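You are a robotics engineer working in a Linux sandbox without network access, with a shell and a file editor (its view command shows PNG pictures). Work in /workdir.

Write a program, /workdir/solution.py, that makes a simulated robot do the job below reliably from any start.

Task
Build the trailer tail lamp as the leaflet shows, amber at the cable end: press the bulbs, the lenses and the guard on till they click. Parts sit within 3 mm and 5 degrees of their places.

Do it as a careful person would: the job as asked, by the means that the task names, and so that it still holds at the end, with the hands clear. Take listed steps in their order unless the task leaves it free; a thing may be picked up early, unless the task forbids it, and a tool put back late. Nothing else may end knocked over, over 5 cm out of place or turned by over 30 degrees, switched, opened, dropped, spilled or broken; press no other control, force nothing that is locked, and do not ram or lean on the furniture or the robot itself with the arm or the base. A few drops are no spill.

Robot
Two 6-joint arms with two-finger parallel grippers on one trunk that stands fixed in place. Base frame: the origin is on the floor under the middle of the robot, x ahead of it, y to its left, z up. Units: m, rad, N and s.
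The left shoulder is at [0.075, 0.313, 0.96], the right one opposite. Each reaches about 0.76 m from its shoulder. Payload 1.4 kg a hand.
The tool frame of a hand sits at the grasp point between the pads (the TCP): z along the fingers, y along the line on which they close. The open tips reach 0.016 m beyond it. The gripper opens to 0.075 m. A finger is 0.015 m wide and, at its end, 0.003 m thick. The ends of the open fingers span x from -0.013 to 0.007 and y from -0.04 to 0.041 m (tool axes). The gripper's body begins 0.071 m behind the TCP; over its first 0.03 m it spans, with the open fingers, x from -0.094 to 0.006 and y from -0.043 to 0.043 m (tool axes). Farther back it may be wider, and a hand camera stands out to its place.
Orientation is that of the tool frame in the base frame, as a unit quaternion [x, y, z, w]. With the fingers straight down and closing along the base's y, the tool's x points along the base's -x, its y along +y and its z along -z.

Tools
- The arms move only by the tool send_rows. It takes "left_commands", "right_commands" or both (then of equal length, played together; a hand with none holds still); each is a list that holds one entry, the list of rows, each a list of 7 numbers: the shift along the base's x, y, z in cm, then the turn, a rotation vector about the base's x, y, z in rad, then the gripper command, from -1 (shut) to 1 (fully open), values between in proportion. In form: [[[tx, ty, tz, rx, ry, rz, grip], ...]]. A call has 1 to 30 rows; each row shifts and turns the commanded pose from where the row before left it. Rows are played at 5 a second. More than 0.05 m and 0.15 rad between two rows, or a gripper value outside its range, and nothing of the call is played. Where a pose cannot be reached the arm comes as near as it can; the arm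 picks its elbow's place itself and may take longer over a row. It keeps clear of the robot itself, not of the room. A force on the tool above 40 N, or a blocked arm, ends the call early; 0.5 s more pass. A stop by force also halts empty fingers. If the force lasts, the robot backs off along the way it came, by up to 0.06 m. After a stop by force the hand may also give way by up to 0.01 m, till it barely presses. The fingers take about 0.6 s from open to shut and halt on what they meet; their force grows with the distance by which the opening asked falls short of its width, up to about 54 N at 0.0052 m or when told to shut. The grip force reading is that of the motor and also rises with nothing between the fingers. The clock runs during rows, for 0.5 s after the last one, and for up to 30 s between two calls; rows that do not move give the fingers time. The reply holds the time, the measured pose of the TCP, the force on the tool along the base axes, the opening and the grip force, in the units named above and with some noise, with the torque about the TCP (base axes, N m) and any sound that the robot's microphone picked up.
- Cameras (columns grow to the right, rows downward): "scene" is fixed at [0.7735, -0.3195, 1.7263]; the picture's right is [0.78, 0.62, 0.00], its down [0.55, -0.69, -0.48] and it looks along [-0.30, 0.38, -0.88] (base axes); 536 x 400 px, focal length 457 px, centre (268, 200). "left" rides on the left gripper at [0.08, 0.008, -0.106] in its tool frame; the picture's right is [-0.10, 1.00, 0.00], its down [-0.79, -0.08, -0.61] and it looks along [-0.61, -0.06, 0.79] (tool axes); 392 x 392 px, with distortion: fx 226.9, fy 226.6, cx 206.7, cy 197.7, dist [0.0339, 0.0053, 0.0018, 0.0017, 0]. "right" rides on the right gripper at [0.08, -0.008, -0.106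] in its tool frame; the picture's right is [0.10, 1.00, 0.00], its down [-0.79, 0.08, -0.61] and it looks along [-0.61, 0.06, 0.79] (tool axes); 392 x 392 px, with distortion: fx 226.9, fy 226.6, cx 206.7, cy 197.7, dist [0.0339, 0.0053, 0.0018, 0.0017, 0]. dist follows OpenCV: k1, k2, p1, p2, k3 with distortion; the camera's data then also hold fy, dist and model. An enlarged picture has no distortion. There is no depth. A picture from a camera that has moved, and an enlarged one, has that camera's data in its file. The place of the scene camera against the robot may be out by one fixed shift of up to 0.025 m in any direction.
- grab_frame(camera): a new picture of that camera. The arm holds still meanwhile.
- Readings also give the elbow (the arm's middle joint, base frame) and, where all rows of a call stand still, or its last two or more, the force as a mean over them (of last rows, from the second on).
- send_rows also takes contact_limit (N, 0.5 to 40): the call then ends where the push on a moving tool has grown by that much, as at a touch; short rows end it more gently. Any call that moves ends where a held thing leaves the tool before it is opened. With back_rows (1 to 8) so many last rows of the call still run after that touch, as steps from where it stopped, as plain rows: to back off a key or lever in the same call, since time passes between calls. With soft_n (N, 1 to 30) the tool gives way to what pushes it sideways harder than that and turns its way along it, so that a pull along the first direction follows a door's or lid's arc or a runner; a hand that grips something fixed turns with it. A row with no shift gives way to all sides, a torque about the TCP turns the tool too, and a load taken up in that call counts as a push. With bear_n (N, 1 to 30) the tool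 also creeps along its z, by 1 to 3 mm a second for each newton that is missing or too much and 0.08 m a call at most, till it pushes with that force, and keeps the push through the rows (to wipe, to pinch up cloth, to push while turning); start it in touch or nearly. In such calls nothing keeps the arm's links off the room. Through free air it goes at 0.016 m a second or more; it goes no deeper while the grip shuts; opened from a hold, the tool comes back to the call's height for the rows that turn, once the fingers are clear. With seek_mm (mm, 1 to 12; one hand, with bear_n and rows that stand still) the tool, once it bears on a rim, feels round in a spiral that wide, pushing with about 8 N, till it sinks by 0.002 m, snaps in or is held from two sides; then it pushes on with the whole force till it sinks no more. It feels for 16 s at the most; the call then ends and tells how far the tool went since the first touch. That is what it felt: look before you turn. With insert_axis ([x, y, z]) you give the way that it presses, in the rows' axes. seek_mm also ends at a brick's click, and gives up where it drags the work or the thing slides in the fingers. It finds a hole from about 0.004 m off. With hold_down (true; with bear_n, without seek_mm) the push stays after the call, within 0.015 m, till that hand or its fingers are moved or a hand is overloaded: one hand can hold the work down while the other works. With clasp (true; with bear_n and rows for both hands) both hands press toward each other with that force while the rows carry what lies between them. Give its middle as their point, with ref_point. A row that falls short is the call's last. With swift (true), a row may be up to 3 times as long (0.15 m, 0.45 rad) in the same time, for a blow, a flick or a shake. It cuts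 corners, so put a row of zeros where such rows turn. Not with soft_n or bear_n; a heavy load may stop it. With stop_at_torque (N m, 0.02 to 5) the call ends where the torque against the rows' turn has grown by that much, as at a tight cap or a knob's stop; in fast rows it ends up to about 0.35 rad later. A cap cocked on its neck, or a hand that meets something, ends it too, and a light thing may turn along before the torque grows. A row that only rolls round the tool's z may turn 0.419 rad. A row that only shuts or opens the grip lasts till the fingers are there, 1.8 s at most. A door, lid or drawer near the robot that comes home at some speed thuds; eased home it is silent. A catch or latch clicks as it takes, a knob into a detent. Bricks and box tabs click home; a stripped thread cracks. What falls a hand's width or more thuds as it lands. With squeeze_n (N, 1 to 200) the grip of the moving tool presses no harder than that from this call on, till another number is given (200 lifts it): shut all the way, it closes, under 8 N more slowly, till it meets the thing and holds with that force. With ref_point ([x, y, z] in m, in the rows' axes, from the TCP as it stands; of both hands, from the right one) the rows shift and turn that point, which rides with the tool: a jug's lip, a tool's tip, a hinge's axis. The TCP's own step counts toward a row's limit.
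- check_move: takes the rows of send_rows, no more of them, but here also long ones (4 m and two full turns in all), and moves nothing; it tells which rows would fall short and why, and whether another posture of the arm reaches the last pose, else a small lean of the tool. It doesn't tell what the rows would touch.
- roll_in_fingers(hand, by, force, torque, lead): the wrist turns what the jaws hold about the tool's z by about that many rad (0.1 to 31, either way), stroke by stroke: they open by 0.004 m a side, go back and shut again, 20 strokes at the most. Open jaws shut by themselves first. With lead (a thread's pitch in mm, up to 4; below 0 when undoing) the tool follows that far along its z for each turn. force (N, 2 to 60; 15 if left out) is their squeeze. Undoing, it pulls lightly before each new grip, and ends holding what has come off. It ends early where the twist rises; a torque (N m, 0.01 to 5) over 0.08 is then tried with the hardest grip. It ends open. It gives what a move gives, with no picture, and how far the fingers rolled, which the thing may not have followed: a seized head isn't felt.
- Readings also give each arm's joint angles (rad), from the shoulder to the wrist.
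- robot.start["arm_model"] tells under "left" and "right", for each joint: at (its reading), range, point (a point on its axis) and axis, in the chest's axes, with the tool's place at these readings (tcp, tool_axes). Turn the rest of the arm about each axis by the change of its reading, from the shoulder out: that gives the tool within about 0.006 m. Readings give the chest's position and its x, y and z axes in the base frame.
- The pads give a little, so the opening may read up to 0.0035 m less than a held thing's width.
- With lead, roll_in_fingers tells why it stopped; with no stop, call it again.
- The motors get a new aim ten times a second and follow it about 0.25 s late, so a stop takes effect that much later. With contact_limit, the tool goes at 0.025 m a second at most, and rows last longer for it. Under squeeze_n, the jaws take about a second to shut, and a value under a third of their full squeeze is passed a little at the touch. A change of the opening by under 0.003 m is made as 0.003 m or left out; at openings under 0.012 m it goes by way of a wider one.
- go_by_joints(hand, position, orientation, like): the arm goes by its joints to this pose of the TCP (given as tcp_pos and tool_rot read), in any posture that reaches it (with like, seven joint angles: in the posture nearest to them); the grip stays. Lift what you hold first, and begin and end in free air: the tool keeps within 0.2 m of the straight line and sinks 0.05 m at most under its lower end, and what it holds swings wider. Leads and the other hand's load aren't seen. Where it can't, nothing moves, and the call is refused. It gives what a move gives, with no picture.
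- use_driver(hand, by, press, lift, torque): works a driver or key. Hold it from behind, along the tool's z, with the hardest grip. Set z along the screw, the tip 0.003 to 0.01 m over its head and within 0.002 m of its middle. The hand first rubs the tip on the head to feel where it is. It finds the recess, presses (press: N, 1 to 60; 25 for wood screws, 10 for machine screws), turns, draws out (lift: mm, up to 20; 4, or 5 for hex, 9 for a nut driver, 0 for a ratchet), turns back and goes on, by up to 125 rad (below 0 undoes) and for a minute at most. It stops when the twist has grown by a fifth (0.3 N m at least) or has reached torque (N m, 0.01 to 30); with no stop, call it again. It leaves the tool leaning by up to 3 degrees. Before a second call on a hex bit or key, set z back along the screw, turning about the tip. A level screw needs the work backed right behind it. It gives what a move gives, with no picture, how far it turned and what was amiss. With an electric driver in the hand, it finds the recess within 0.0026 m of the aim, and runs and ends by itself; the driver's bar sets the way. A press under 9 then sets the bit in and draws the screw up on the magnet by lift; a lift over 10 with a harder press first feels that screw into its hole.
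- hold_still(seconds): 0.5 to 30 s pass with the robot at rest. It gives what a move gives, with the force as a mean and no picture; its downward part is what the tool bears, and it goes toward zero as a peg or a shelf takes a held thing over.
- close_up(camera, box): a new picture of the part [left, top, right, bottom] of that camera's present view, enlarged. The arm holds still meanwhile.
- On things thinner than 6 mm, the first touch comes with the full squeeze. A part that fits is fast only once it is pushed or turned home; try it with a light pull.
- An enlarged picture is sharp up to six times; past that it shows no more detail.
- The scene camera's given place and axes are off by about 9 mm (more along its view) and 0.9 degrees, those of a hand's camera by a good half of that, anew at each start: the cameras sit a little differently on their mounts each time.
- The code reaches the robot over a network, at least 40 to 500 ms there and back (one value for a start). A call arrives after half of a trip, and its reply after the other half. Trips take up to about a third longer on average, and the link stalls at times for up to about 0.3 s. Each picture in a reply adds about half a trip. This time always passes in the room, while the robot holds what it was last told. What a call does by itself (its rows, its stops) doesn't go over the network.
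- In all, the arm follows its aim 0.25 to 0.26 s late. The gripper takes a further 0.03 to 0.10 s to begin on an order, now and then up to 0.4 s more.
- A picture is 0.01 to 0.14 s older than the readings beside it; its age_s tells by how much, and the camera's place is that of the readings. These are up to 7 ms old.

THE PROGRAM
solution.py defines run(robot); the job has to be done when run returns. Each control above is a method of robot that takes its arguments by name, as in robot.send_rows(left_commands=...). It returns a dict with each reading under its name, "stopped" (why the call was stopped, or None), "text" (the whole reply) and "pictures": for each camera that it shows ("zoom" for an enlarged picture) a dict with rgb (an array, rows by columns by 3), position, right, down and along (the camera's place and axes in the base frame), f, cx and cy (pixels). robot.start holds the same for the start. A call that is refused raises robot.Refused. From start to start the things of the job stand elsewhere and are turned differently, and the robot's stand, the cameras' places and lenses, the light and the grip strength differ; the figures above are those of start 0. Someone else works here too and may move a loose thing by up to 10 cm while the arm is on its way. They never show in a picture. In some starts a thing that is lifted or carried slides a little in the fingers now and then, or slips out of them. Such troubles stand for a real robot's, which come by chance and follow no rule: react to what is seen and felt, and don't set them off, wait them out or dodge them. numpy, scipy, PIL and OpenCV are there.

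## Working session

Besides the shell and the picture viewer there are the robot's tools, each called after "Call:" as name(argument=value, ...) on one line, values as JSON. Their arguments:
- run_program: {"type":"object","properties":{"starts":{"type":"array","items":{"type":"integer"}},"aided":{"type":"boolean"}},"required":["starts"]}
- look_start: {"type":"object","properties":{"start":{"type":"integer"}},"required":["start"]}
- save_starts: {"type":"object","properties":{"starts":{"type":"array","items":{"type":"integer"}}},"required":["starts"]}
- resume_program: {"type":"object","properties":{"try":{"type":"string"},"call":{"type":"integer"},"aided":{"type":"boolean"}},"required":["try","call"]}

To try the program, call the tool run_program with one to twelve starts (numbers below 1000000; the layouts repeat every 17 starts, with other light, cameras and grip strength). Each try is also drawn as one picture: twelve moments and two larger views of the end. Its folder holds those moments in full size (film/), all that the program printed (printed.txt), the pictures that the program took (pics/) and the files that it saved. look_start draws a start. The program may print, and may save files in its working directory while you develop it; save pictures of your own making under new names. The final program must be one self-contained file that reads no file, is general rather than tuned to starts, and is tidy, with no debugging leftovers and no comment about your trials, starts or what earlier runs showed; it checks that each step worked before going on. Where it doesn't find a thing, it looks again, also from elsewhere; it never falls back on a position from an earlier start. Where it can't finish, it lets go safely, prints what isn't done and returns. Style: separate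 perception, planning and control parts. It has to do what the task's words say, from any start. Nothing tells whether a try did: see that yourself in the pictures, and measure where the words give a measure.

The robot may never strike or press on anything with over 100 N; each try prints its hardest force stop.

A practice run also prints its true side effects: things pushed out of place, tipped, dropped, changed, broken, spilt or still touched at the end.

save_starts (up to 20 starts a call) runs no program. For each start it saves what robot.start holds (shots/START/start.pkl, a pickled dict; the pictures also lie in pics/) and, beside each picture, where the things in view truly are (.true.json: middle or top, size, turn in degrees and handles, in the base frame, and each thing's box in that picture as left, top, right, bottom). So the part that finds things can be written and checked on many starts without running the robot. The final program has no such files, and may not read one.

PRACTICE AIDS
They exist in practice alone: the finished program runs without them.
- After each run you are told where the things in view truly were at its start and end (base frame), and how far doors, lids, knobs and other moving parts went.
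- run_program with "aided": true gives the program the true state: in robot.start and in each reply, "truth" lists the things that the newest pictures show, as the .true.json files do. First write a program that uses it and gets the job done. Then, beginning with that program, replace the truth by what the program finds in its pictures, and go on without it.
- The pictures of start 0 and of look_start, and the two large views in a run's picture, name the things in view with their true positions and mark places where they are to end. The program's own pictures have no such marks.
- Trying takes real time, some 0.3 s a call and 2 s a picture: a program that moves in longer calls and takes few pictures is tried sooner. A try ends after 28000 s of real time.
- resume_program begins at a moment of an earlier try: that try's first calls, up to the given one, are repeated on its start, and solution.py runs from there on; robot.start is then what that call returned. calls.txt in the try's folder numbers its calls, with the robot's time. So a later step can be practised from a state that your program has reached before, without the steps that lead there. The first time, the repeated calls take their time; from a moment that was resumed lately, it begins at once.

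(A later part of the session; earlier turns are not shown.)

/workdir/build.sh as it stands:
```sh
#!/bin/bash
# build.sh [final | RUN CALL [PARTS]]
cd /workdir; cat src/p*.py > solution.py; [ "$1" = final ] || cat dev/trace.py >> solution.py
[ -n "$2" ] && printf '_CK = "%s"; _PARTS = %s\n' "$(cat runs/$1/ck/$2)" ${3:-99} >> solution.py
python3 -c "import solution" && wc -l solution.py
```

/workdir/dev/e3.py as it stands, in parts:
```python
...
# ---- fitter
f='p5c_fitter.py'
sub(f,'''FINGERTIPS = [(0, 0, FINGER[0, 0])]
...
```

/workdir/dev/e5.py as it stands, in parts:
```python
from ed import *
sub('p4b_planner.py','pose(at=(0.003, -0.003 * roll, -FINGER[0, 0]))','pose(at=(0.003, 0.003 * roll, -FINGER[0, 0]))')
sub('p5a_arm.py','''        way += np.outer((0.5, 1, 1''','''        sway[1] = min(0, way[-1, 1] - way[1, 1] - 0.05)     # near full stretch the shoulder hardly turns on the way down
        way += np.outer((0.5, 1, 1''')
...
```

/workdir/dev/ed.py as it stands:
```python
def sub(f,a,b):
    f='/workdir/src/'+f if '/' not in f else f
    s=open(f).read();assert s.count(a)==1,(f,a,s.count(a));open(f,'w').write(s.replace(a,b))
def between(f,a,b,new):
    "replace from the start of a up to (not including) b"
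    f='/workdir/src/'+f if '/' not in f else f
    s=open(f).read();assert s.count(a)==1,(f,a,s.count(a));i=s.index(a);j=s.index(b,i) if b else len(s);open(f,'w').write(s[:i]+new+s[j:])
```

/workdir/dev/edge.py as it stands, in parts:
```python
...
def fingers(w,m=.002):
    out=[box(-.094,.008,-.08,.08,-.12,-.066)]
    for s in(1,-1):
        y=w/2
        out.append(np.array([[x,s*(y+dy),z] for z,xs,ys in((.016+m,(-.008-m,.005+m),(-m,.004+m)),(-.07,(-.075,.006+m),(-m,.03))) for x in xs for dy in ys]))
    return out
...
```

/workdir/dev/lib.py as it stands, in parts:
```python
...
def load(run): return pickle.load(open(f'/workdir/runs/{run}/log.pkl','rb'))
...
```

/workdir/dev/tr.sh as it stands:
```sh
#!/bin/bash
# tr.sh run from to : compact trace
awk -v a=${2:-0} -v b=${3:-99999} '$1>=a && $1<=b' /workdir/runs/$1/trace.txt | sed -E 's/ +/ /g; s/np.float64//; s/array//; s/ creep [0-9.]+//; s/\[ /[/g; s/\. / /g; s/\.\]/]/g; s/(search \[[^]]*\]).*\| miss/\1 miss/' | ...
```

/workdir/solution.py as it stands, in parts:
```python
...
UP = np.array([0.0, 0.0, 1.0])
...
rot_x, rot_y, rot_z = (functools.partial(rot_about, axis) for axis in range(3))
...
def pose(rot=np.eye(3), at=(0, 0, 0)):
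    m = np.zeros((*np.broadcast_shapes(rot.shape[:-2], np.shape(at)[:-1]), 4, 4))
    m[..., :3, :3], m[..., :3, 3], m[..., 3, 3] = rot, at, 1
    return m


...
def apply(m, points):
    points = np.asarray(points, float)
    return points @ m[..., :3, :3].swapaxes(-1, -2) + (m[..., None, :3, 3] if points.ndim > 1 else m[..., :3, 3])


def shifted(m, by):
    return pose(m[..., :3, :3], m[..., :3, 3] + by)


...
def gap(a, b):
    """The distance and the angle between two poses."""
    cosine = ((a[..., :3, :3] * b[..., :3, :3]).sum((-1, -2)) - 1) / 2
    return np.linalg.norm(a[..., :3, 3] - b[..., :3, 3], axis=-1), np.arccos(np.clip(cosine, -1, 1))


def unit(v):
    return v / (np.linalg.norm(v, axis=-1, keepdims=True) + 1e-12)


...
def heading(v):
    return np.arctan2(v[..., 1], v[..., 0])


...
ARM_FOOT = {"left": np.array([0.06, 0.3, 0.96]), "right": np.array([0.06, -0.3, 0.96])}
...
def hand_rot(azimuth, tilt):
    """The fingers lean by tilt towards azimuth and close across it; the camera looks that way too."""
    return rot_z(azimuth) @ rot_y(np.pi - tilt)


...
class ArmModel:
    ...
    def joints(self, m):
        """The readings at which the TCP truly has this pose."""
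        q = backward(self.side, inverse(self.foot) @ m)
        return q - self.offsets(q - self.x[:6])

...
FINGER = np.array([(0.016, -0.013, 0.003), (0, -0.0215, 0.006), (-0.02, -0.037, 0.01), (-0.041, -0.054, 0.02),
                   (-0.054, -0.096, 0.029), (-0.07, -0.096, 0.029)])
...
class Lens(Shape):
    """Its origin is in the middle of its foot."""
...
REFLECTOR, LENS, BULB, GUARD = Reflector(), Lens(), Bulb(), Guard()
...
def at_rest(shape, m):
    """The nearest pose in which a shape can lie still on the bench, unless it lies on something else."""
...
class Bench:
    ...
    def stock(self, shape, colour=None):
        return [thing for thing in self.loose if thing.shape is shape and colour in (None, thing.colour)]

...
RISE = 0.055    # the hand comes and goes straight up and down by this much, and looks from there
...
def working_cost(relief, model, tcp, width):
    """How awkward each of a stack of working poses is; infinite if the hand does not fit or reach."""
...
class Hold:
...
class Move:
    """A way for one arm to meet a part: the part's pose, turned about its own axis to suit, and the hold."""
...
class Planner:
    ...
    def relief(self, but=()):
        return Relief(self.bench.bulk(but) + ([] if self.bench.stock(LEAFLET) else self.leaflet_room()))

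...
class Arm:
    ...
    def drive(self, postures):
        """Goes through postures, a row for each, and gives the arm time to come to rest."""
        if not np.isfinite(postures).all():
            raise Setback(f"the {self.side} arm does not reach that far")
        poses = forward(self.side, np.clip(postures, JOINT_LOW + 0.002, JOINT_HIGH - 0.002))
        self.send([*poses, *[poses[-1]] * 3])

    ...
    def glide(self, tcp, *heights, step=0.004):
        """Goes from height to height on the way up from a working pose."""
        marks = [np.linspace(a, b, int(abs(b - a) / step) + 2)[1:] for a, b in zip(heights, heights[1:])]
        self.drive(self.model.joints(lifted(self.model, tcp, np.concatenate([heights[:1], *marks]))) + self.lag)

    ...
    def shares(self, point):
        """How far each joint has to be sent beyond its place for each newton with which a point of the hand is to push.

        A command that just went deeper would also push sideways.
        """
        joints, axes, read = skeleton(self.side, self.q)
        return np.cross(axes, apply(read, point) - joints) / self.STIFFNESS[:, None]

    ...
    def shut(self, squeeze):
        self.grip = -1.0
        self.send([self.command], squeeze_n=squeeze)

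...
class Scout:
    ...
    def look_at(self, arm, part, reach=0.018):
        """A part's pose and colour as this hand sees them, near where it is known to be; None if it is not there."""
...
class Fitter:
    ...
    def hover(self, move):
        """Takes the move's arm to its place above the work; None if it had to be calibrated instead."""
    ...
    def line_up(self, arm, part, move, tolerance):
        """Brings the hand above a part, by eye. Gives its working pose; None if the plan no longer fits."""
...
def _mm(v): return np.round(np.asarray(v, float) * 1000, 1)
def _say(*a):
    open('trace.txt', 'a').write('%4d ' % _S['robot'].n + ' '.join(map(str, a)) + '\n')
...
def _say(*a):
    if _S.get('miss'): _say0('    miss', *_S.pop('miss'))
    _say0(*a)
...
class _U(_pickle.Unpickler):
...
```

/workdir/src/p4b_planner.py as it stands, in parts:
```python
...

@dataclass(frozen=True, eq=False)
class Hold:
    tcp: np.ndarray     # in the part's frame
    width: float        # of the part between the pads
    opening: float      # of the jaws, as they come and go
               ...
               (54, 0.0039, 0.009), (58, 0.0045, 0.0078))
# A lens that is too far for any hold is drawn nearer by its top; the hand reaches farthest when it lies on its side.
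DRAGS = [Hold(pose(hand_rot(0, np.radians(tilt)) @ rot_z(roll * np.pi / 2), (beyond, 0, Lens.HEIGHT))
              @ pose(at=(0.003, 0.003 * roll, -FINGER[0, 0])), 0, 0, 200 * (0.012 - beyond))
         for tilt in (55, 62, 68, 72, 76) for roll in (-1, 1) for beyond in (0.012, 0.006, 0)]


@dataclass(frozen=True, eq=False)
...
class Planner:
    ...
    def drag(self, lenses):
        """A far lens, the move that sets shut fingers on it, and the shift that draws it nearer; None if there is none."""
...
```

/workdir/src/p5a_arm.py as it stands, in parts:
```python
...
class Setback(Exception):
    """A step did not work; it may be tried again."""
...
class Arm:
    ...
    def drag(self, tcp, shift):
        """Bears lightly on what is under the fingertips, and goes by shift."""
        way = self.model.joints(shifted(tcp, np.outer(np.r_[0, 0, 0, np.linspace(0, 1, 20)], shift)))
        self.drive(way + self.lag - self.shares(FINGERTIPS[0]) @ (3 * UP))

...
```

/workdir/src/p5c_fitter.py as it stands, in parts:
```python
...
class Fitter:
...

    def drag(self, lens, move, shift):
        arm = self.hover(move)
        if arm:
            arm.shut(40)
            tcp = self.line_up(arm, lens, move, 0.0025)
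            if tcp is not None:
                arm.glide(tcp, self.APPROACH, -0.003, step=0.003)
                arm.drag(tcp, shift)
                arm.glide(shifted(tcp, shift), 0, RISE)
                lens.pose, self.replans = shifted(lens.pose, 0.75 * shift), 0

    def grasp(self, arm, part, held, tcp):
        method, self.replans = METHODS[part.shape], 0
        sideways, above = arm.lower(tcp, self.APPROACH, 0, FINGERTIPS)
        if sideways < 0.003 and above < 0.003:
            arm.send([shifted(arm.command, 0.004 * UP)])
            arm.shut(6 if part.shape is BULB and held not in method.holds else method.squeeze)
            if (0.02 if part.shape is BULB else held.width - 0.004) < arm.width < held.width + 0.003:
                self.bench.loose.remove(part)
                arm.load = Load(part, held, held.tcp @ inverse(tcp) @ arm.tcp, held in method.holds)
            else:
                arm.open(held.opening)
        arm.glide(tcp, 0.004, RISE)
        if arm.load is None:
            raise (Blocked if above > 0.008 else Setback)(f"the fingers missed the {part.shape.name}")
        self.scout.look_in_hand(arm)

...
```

View /workdir/v/a.png

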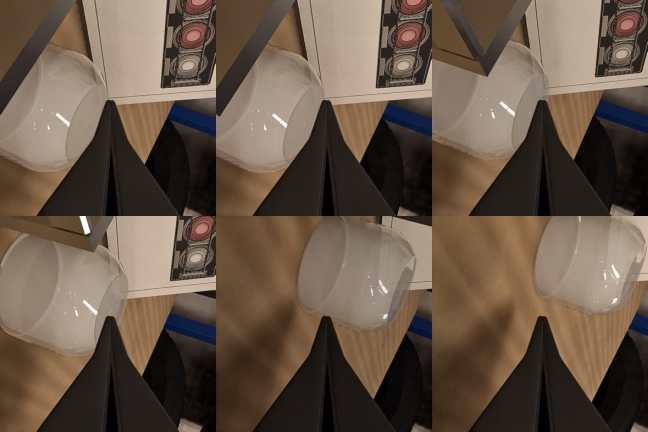

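```bash
cd /workdir && cat > dev/exp_drag2.py <<'E'

def _resume(robot):
    fitter, robot.start, robot.n = _U(_io.BytesIO(_zlib.decompress(_b64.b64decode(_CK)))).load(); _S['scout'] = scout = fitter.scout
    bench, planner = fitter.bench, fitter.planner
    scout.scene_credit = 0
    lens = bench.stock(LENS, 'clear')[0]; arm = scout.arms['right']
    for tilt, roll, beyond, force in ((68, 1, .012, 1), (68, -1, .012, 3), (68, 1, .012, 7), (76, 1, .012, 3), (76, -1, .012, 3), (62, .5, .012, 3), (62, -.5, .012, 3), (58, 0, .008, 3), (62, 1, .025, 3), (68, 1, .025, 3), (72, 1, .025, 3), (58, 0, .012, 3), (55, 1, .012, 3)):
        r = hand_rot(0, np.radians(tilt)) @ rot_z(roll * np.pi / 2)
        corners = np.array([(x, y, .016) for x in (-.013, .007) for y in (-.003, .003)]); z = corners @ r[2]; tip = corners[z < z.min() + 1e-4].mean(0)
        h = pose(r, (beyond, 0, Lens.HEIGHT)) @ pose(at=-tip)
        way = unit((ARM_FOOT['right'] - lens.middle) * (1, 1, 0))
        ms = pose(rot_z(heading(-way) + np.linspace(-0.6, 0.6, 7)), lens.pose[:3, 3])
        c = working_cost(planner.relief(but=[lens]), arm.model, ms @ h, np.zeros(7))
        _say('VARIANT', tilt, roll, beyond, force, c.min(), c.argmin())
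        if c.min() == np.inf: continue
        move = Move(c.min(), 'right', ms[c.argmin()], Hold(h, 0, 0))
        try:
            fitter.hover(move); arm.shut(40); fitter.replans = 8
            tcp = fitter.line_up(arm, lens, move, 0.0025)
            if tcp is None: continue
            before = scout.look_at(arm, lens).pose[:3, 3]
            arm.glide(tcp, 0.028, -0.003, step=0.003)
            shift = 0.018 * way
            arm.drive(arm.model.joints(shifted(tcp, np.outer(np.r_[0, 0, 0, np.linspace(0, 1, 8)], shift))) + arm.lag - arm.shares(tip) @ (force * UP))
            went = apply(arm.tcp, tip) - apply(tcp, tip)
            seen = scout.look_at(arm, lens, 0.025)
            _say('RESULT tip', _mm(went), 'lens', seen and _mm(seen.pose[:3, 3] - before))
            if seen: lens.pose = at_rest(LENS, seen.pose)
            arm.glide(shifted(tcp, shift), 0, RISE)
        except Setback as e: _say('RESULT', e)
E
./build.sh 034_start65 556 && cat dev/exp_drag2.py >> solution.py
```

```text
2428 solution.py
```

Call:
resume_program(try="034_start65", call=556)

```text
start 65: the program ran to its end; ended at 1695 s after 131 calls; force stops 0; side effects: none; picture: runs/036_start65/film.png
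truly, at the start (base frame, m): tail lamp housing middle [0.458, 0.097, 0.757], turned -49.0 degrees; reflector middle [0.442, 0.446, 0.751], turned 116.0 degrees; reflector middle [0.31, 0.288, 0.751], turned 82.0 degrees; reflector middle [0.401, 0.355, 0.751], turned -97.0 degrees; reflector middle [0.234, 0.338, 0.751], turned -56.0 degrees; amber bulb middle [0.357, -0.072, 0.75], turned 122.0 degrees; amber lens middle [0.608, -0.167, 0.763], turned -44.0 degrees; clear bulb middle [0.215, 0.127, 0.75], turned -168.0 degrees; red lens middle [0.738, -0.175, 0.763], turned 172.0 degrees; clear bulb middle [0.445, -0.07, 0.765], turned -45.0 degrees; red lens middle [0.634, -0.082, 0.763], turned 50.0 degrees; clear bulb middle [0.285, -0.012, 0.751], turned -113.0 degrees; white lens middle [0.721, 0.03, 0.763], turned -33.0 degrees; stone guard middle [0.556, 0.181, 0.771], turned -44.0 degrees
truly, at the end (base frame, m): tail lamp housing middle [0.458, 0.096, 0.757], turned -49.0 degrees; reflector middle [0.538, 0.003, 0.769], turned 120.0 degrees; clear bulb middle [0.538, 0.003, 0.778], turned 140.0 degrees; red lens middle [0.494, 0.055, 0.785], turned -135.0 degrees; red lens middle [0.449, 0.106, 0.785], turned 107.0 degrees; white lens middle [0.639, -0.012, 0.763], turned -35.0 degrees; stone guard middle [0.556, 0.181, 0.771], turned -44.0 degrees; leaflet middle [0.779, 0.224, 0.873], turned -54.0 degrees
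```

```bash
cd /workdir && dev/tr.sh 036_start65 | grep -E "VARIANT|RESULT|LOST"
```

```text
 556 VARIANT 68 1 0.012 1 0.7739994139464239 3
 569 RESULT tip [-14 -7.4 -0.6] lens [-12.4 -5.8 0.6]
 570 VARIANT 68 -1 0.012 3 0.601487019501694 5
 581 RESULT tip [-12.5 -7.1 -1.1] lens [-13.2 -6.9 -0.3]
 582 VARIANT 68 1 0.012 7 0.0 3
 592 RESULT tip [-14.7 -8.1 -3.7] lens [-14.6 -7.3 -2.2]
 593 VARIANT 76 1 0.012 3 1.0 4
 602 RESULT tip [-11.3 -11 -1.8] lens [-12.4 -3.5 -0.5]
 603 VARIANT 76 -1 0.012 3 inf 0
 603 VARIANT 62 0.5 0.012 3 1.0847953727613546 0
 612 RESULT tip [-9.9 -7.1 -2.4] lens [-3.4 1.6 -0 ]
 613 VARIANT 62 -0.5 0.012 3 0.0 3
 623 RESULT tip [-10.2 -5.1 -2.2] lens [-2 0.3 -1.1]
 624 VARIANT 58 0 0.008 3 0.3769746042065074 5
 634 RESULT tip [-9.9 -5.6 -0.9] lens [-1.7 -1.1 0.6]
 635 VARIANT 62 1 0.025 3 0.4 2
 646 RESULT tip [-12.3 -6.3 -3.6] lens [-12.4 -6 0.1]
 647 VARIANT 68 1 0.025 3 0.4 4
 656 RESULT tip [-12.7 -7.2 -2.7] lens [-12.2 -4.5 -0 ]
 657 VARIANT 72 1 0.025 3 0.2595856933005647 6
 666 RESULT tip [-11.8 -7.6 -1.9] lens [-6.4 -6 0.3]
 667 VARIANT 58 0 0.012 3 0.0 3
 676 RESULT tip [-9.7 -7.5 -2 ] lens [-1 0.2 -0.4]
 677 VARIANT 55 1 0.012 3 0.0 3
 686 RESULT tip [-12.2 -4.7 -1.5] lens [-1.6 -1 0.1]
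```

```bash
cd /workdir/dev && python3 - <<'E'
from ed import *
between('p4b_planner.py','# A lens that is too far for any hold','\n\n@dataclass(frozen=True, eq=False)\nclass Method','''# A lens that is too far for any hold is drawn nearer by its top; the hand reaches farthest when it lies on its side.
# The finger has to lie flat on the lens or hook over its far edge: the mere tip would slide.
DRAGS = [Hold(pose(hand_rot(0, np.radians(tilt)) @ rot_z(roll * np.pi / 2), (beyond, 0, Lens.HEIGHT))
              @ pose(at=(0.003, 0.003 * roll, -FINGER[0, 0])), 0, 0, 200 * max(0, 0.012 - beyond))
         for tilt, beyond in ((55, 0.025), (62, 0.025), *itertools.product((68, 72, 76), (0.012, 0.006, 0))) for roll in (-1, 1)]
''')
between('p5c_fitter.py','    def drag(self, lens, move, shift):','    def grasp(self','''    def drag(self, lens, move, shift):
        """Draws a lens nearer, a little at a time, for as long as it is seen to follow the fingers."""
        arm = self.hover(move)
        if arm is None:
            return
        arm.shut(40)
        tcp = self.line_up(arm, lens, move, 0.0025)
        if tcp is None:
            return
        arm.glide(tcp, self.APPROACH, -0.003, step=0.003)
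        for _ in range(3):
            arm.drag(tcp, shift / 3)
            tcp, before = shifted(tcp, shift / 3), lens.pose
            lens.pose = shifted(before, shift / 6)
            seen = self.scout.look_at(arm, lens, 0.02)
            lens.pose = at_rest(LENS, seen.pose) if seen else lens.pose
            follows = seen is not None and gap(lens.pose, before)[0] > 0.007
            if not follows:
                break
        arm.glide(tcp, 0, RISE)
        self.replans = 0
        if not follows:
            raise Setback("the lens does not follow the fingers")

''')
sub('p5c_fitter.py','if sideways < 0.003 and above < 0.003:','if sideways < (0.005 if part.shape is LENS else 0.003) and above < 0.003:')
sub('p5a_arm.py','np.linspace(0, 1, 20)], shift)))','np.linspace(0, 1, 8)], shift)))')
E
cd .. && ./build.sh 034_start65 556 && tail -c 300 solution.py | cut -c1-100; grep -n "def drag" -A8 src/p5a_arm.py
```

```text
2442 solution.py
dCw1Dh40/NaVHqnvfyoPvDh02IUxsjEquc/cxUX2lxmkuoGTv+FNhYv2La26MTklUXxM/TIY0Rzc1fuWS6Po9F86u/eYL0Qqzs1t
169:    def drag(self, tcp, shift):
170-        """Bears lightly on what is under the fingertips, and goes by shift."""
171-        way = self.model.joints(shifted(tcp, np.outer(np.r_[0, 0, 0, np.linspace(0, 1, 8)], shift)))
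172-        self.drive(way + self.lag - self.shares(FINGERTIPS[0]) @ (3 * UP))
173-
174-    def push(self, tcp, point):
175-        """Pushes straight down with a point that rides with the hand, ever harder till there is a click; then eases off."""
176-        start, clicks, force, shares = backward(self.side, self.command), self.clicks, np.zeros(3), self.shares(point)
177-        while self.clicks == clicks and np.linalg.norm(self.force) < self.HARDEST_PUSH and force[2] > -40:
```

Call:
resume_program(try="034_start65", call=556)

```text
start 65: the program ran to its end; ended at 1665 s after 117 calls; force stops 0; side effects: none; picture: runs/037_start65/film.png
truly, at the start (base frame, m): tail lamp housing middle [0.458, 0.097, 0.757], turned -49.0 degrees; reflector middle [0.442, 0.446, 0.751], turned 116.0 degrees; reflector middle [0.31, 0.288, 0.751], turned 82.0 degrees; reflector middle [0.401, 0.355, 0.751], turned -97.0 degrees; reflector middle [0.234, 0.338, 0.751], turned -56.0 degrees; amber bulb middle [0.357, -0.072, 0.75], turned 122.0 degrees; amber lens middle [0.608, -0.167, 0.763], turned -44.0 degrees; clear bulb middle [0.215, 0.127, 0.75], turned -168.0 degrees; red lens middle [0.738, -0.175, 0.763], turned 172.0 degrees; clear bulb middle [0.445, -0.07, 0.765], turned -45.0 degrees; red lens middle [0.634, -0.082, 0.763], turned 50.0 degrees; clear bulb middle [0.285, -0.012, 0.751], turned -113.0 degrees; white lens middle [0.721, 0.03, 0.763], turned -33.0 degrees; stone guard middle [0.556, 0.181, 0.771], turned -44.0 degrees
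truly, at the end (base frame, m): tail lamp housing middle [0.459, 0.096, 0.757], turned -49.0 degrees; reflector middle [0.539, 0.003, 0.769], turned 121.0 degrees; amber lens middle [0.406, 0.158, 0.785], turned -10.0 degrees; clear bulb middle [0.539, 0.004, 0.778], turned 140.0 degrees; red lens middle [0.495, 0.055, 0.785], turned -135.0 degrees; red lens middle [0.45, 0.107, 0.785], turned 107.0 degrees; white lens middle [0.539, 0.004, 0.785], turned 12.0 degrees; stone guard middle [0.472, 0.081, 0.789], turned -49.0 degrees; end cover middle [-0.191, 0.735, 0.755], turned -45.0 degrees; field yoke middle [-0.258, 0.824, 0.774], turned -45.0 degrees
left 0
```

```bash
cd /workdir && ls runs | tail -3; W=140 dev/tr.sh $(ls runs | tail -1) | grep -v "scene guard 0.[789]" | head -60
```

```text
035_start65
036_start65
037_start65
 556 === FIT lens clear 0.102 t=1359
 556 FETCH None
 556 DRAG ('right cost 1.3 tilt 0 az -62 at [688 21 740] w 0', ([-33.8, -49.6, 0 ]))
 561 shut 0.0
 562 fit lens sup 0.87 q 0.87 [1 -3.6 0.7] [1 -1 -8]
 564 miss 1.5/6.5(-10,-3,3N) |
 564 fit lens sup 0.76 q 0.74 [0.1 -0.1 1.1] [0 1 11]
 564 fit lens sup 0.45 q 0.57 [-7.3 1.1 -4.6] [-7 7 6]
 564 fit lens sup 0.76 q 0.74 [-5.7 1.3 1.1] [0 0 11]
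 564 fit lens sup 0.76 q 0.74 [5.9 -1.4 1.2] [0 1 11]
 564 fit lens sup 0.77 q 0.74 [11.8 -2.8 1.2] [1 1 -9]
 567 fit lens sup 0.75 q 0.77 [-6.1 -3 0.7] [-4 0 17]
 567 fit lens sup 0.58 q 0.66 [-12.9 -0.4 -2.4] [-6 -5 -45]
 567 fit lens sup 0.52 q 0.65 [-9 -3.6 -1.8] [-5 -1 54]
 567 fit lens sup 0.75 q 0.77 [-0.3 -4 0.7] [-4 1 18]
 567 fit lens sup 0.73 q 0.76 [5.5 -4.9 0.8] [-4 0 15]
 569 fit lens sup 0.80 q 0.80 [-5.9 -6.5 0.5] [-7 -4 -60]
 571 fit lens sup 0.79 q 0.78 [-4.7 -6.3 0.7] [-5 -5 -13]
 571 fit lens sup 0.60 q 0.69 [-12.7 -4 -1.7] [-5 1 30]
 571 fit lens sup 0.68 q 0.72 [-7.4 -5.1 -0.3] [1 -7 5]
 571 fit lens sup 0.79 q 0.78 [1.1 -6.9 0.7] [-5 -4 -13]
 571 fit lens sup 0.82 q 0.80 [6.8 -7.6 0.8] [-6 -2 -12]
 572 FETCH right cost 2.1 tilt 56 az 34 at [656 -23 740] w 56
 575 fit lens sup 0.72 q 0.64 [0.1 3.5 1.9] [-4 -2 18]
 575 fit lens sup 0.46 q 0.50 [-4.1 -1.5 -1.6] [5 -7 -10]
 575 fit lens sup 0.73 q 0.65 [-4.6 -0 1.8] [-4 -2 17]
 575 fit lens sup 0.34 q 0.45 [4.2 6.7 3.7] [-9 3 30]
 575 fit lens sup 0.21 q 0.36 [9.2 8 4.4] [-1 -0 14]
 580 miss 5.5/13.2 1.3/2.9 1.1/0.8 0.5/-0.1 |
 580 fit lens sup 0.79 q 0.78 [-2.1 -2.3 2.8] [-9 4 9]
 580 fit lens sup 0.62 q 0.64 [-3.6 -5.5 2.7] [-10 4 -2]
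 580 fit lens sup 0.78 q 0.78 [-6.7 -6 2.7] [-9 4 9]
 580 fit lens sup 0.81 q 0.79 [2.4 1.4 2.8] [-9 4 11]
 580 fit lens sup 0.52 q 0.49 [-2 0.8 2.8] [-9 5 5]
 584 miss 1.1/0.5 1.1/-0.8 0.6/-0.4 |
 584 fit lens sup 0.72 q 0.69 [-3.3 -2.4 4.3] [-11 10 -79]
 584 fit lens sup 0.67 q 0.72 [-6.9 -5.5 1.6] [-10 3 24]
 584 fit lens sup 0.70 q 0.69 [-7.8 -6.1 4.2] [-11 10 -78]
 584 fit lens sup 0.67 q 0.67 [0.8 1 4.4] [-11 9 140]
 584 fit lens sup 0.53 q 0.49 [0.1 -3.6 4.4] [-12 12 24]
 587 miss 1.5/-0.4 0.5/0.3 |
 587 fit lens sup 0.65 q 0.62 [-2.9 -0.6 5.3] [-16 14 62]
 587 fit lens sup 0.78 q 0.72 [-4.3 -2.7 1.4] [-8 5 15]
 587 fit lens sup 0.63 q 0.62 [-7.3 -3.7 5.2] [-14 15 55]
 587 fit lens sup 0.54 q 0.54 [3.5 -3 5.4] [-17 15 -0]
 587 fit lens sup 0.56 q 0.53 [2.9 -5.2 5.6] [-16 16 19]
 594 miss 1.5/1.6 1.1/-1.5 1.2/-1.2 0.2/-0.7 | v 1.9/-3.9(-7,-3,3N) 1.9/-3.9(-7,-3,3N)
 594 shut 55.4
 596 fit lens sup 0.82 q 0.70 [-0.5 0.1 1.2] [17 -28 1]
 596 in hand [0 0 0 0 0 0]
 596 PUT right cost 2.5 tilt 53 az 82 at [505 -12 765] w 56
 599 fit housing sup 0.76 q 0.65 [0.9 -0.8 -0.4] [-1 -1 2]
 600 fit lens sup 0.84 q 0.67 [-0.5 -0.4 -0.1] [-8 0 -1]
 600 in hand [0 0 0 0 0 0]
 603 miss 3.5/10.6 0.4/-0.3 |
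 603 fit lens sup 0.61 q 0.58 [-0.8 -0 -3 ] [-1 1 -0]
 603 fit lens sup 0.62 q 0.59 [-0.7 -1.2 -0.8] [68 -3 8]
 603 in hand [0 0 0 0 0 0]
 605 miss v 1.1/1.0 1.1/1.0
 605 fit lens sup 0.82 q 0.42 [-0.5 -0.9 -0.4] [-20 -10 -2]
```

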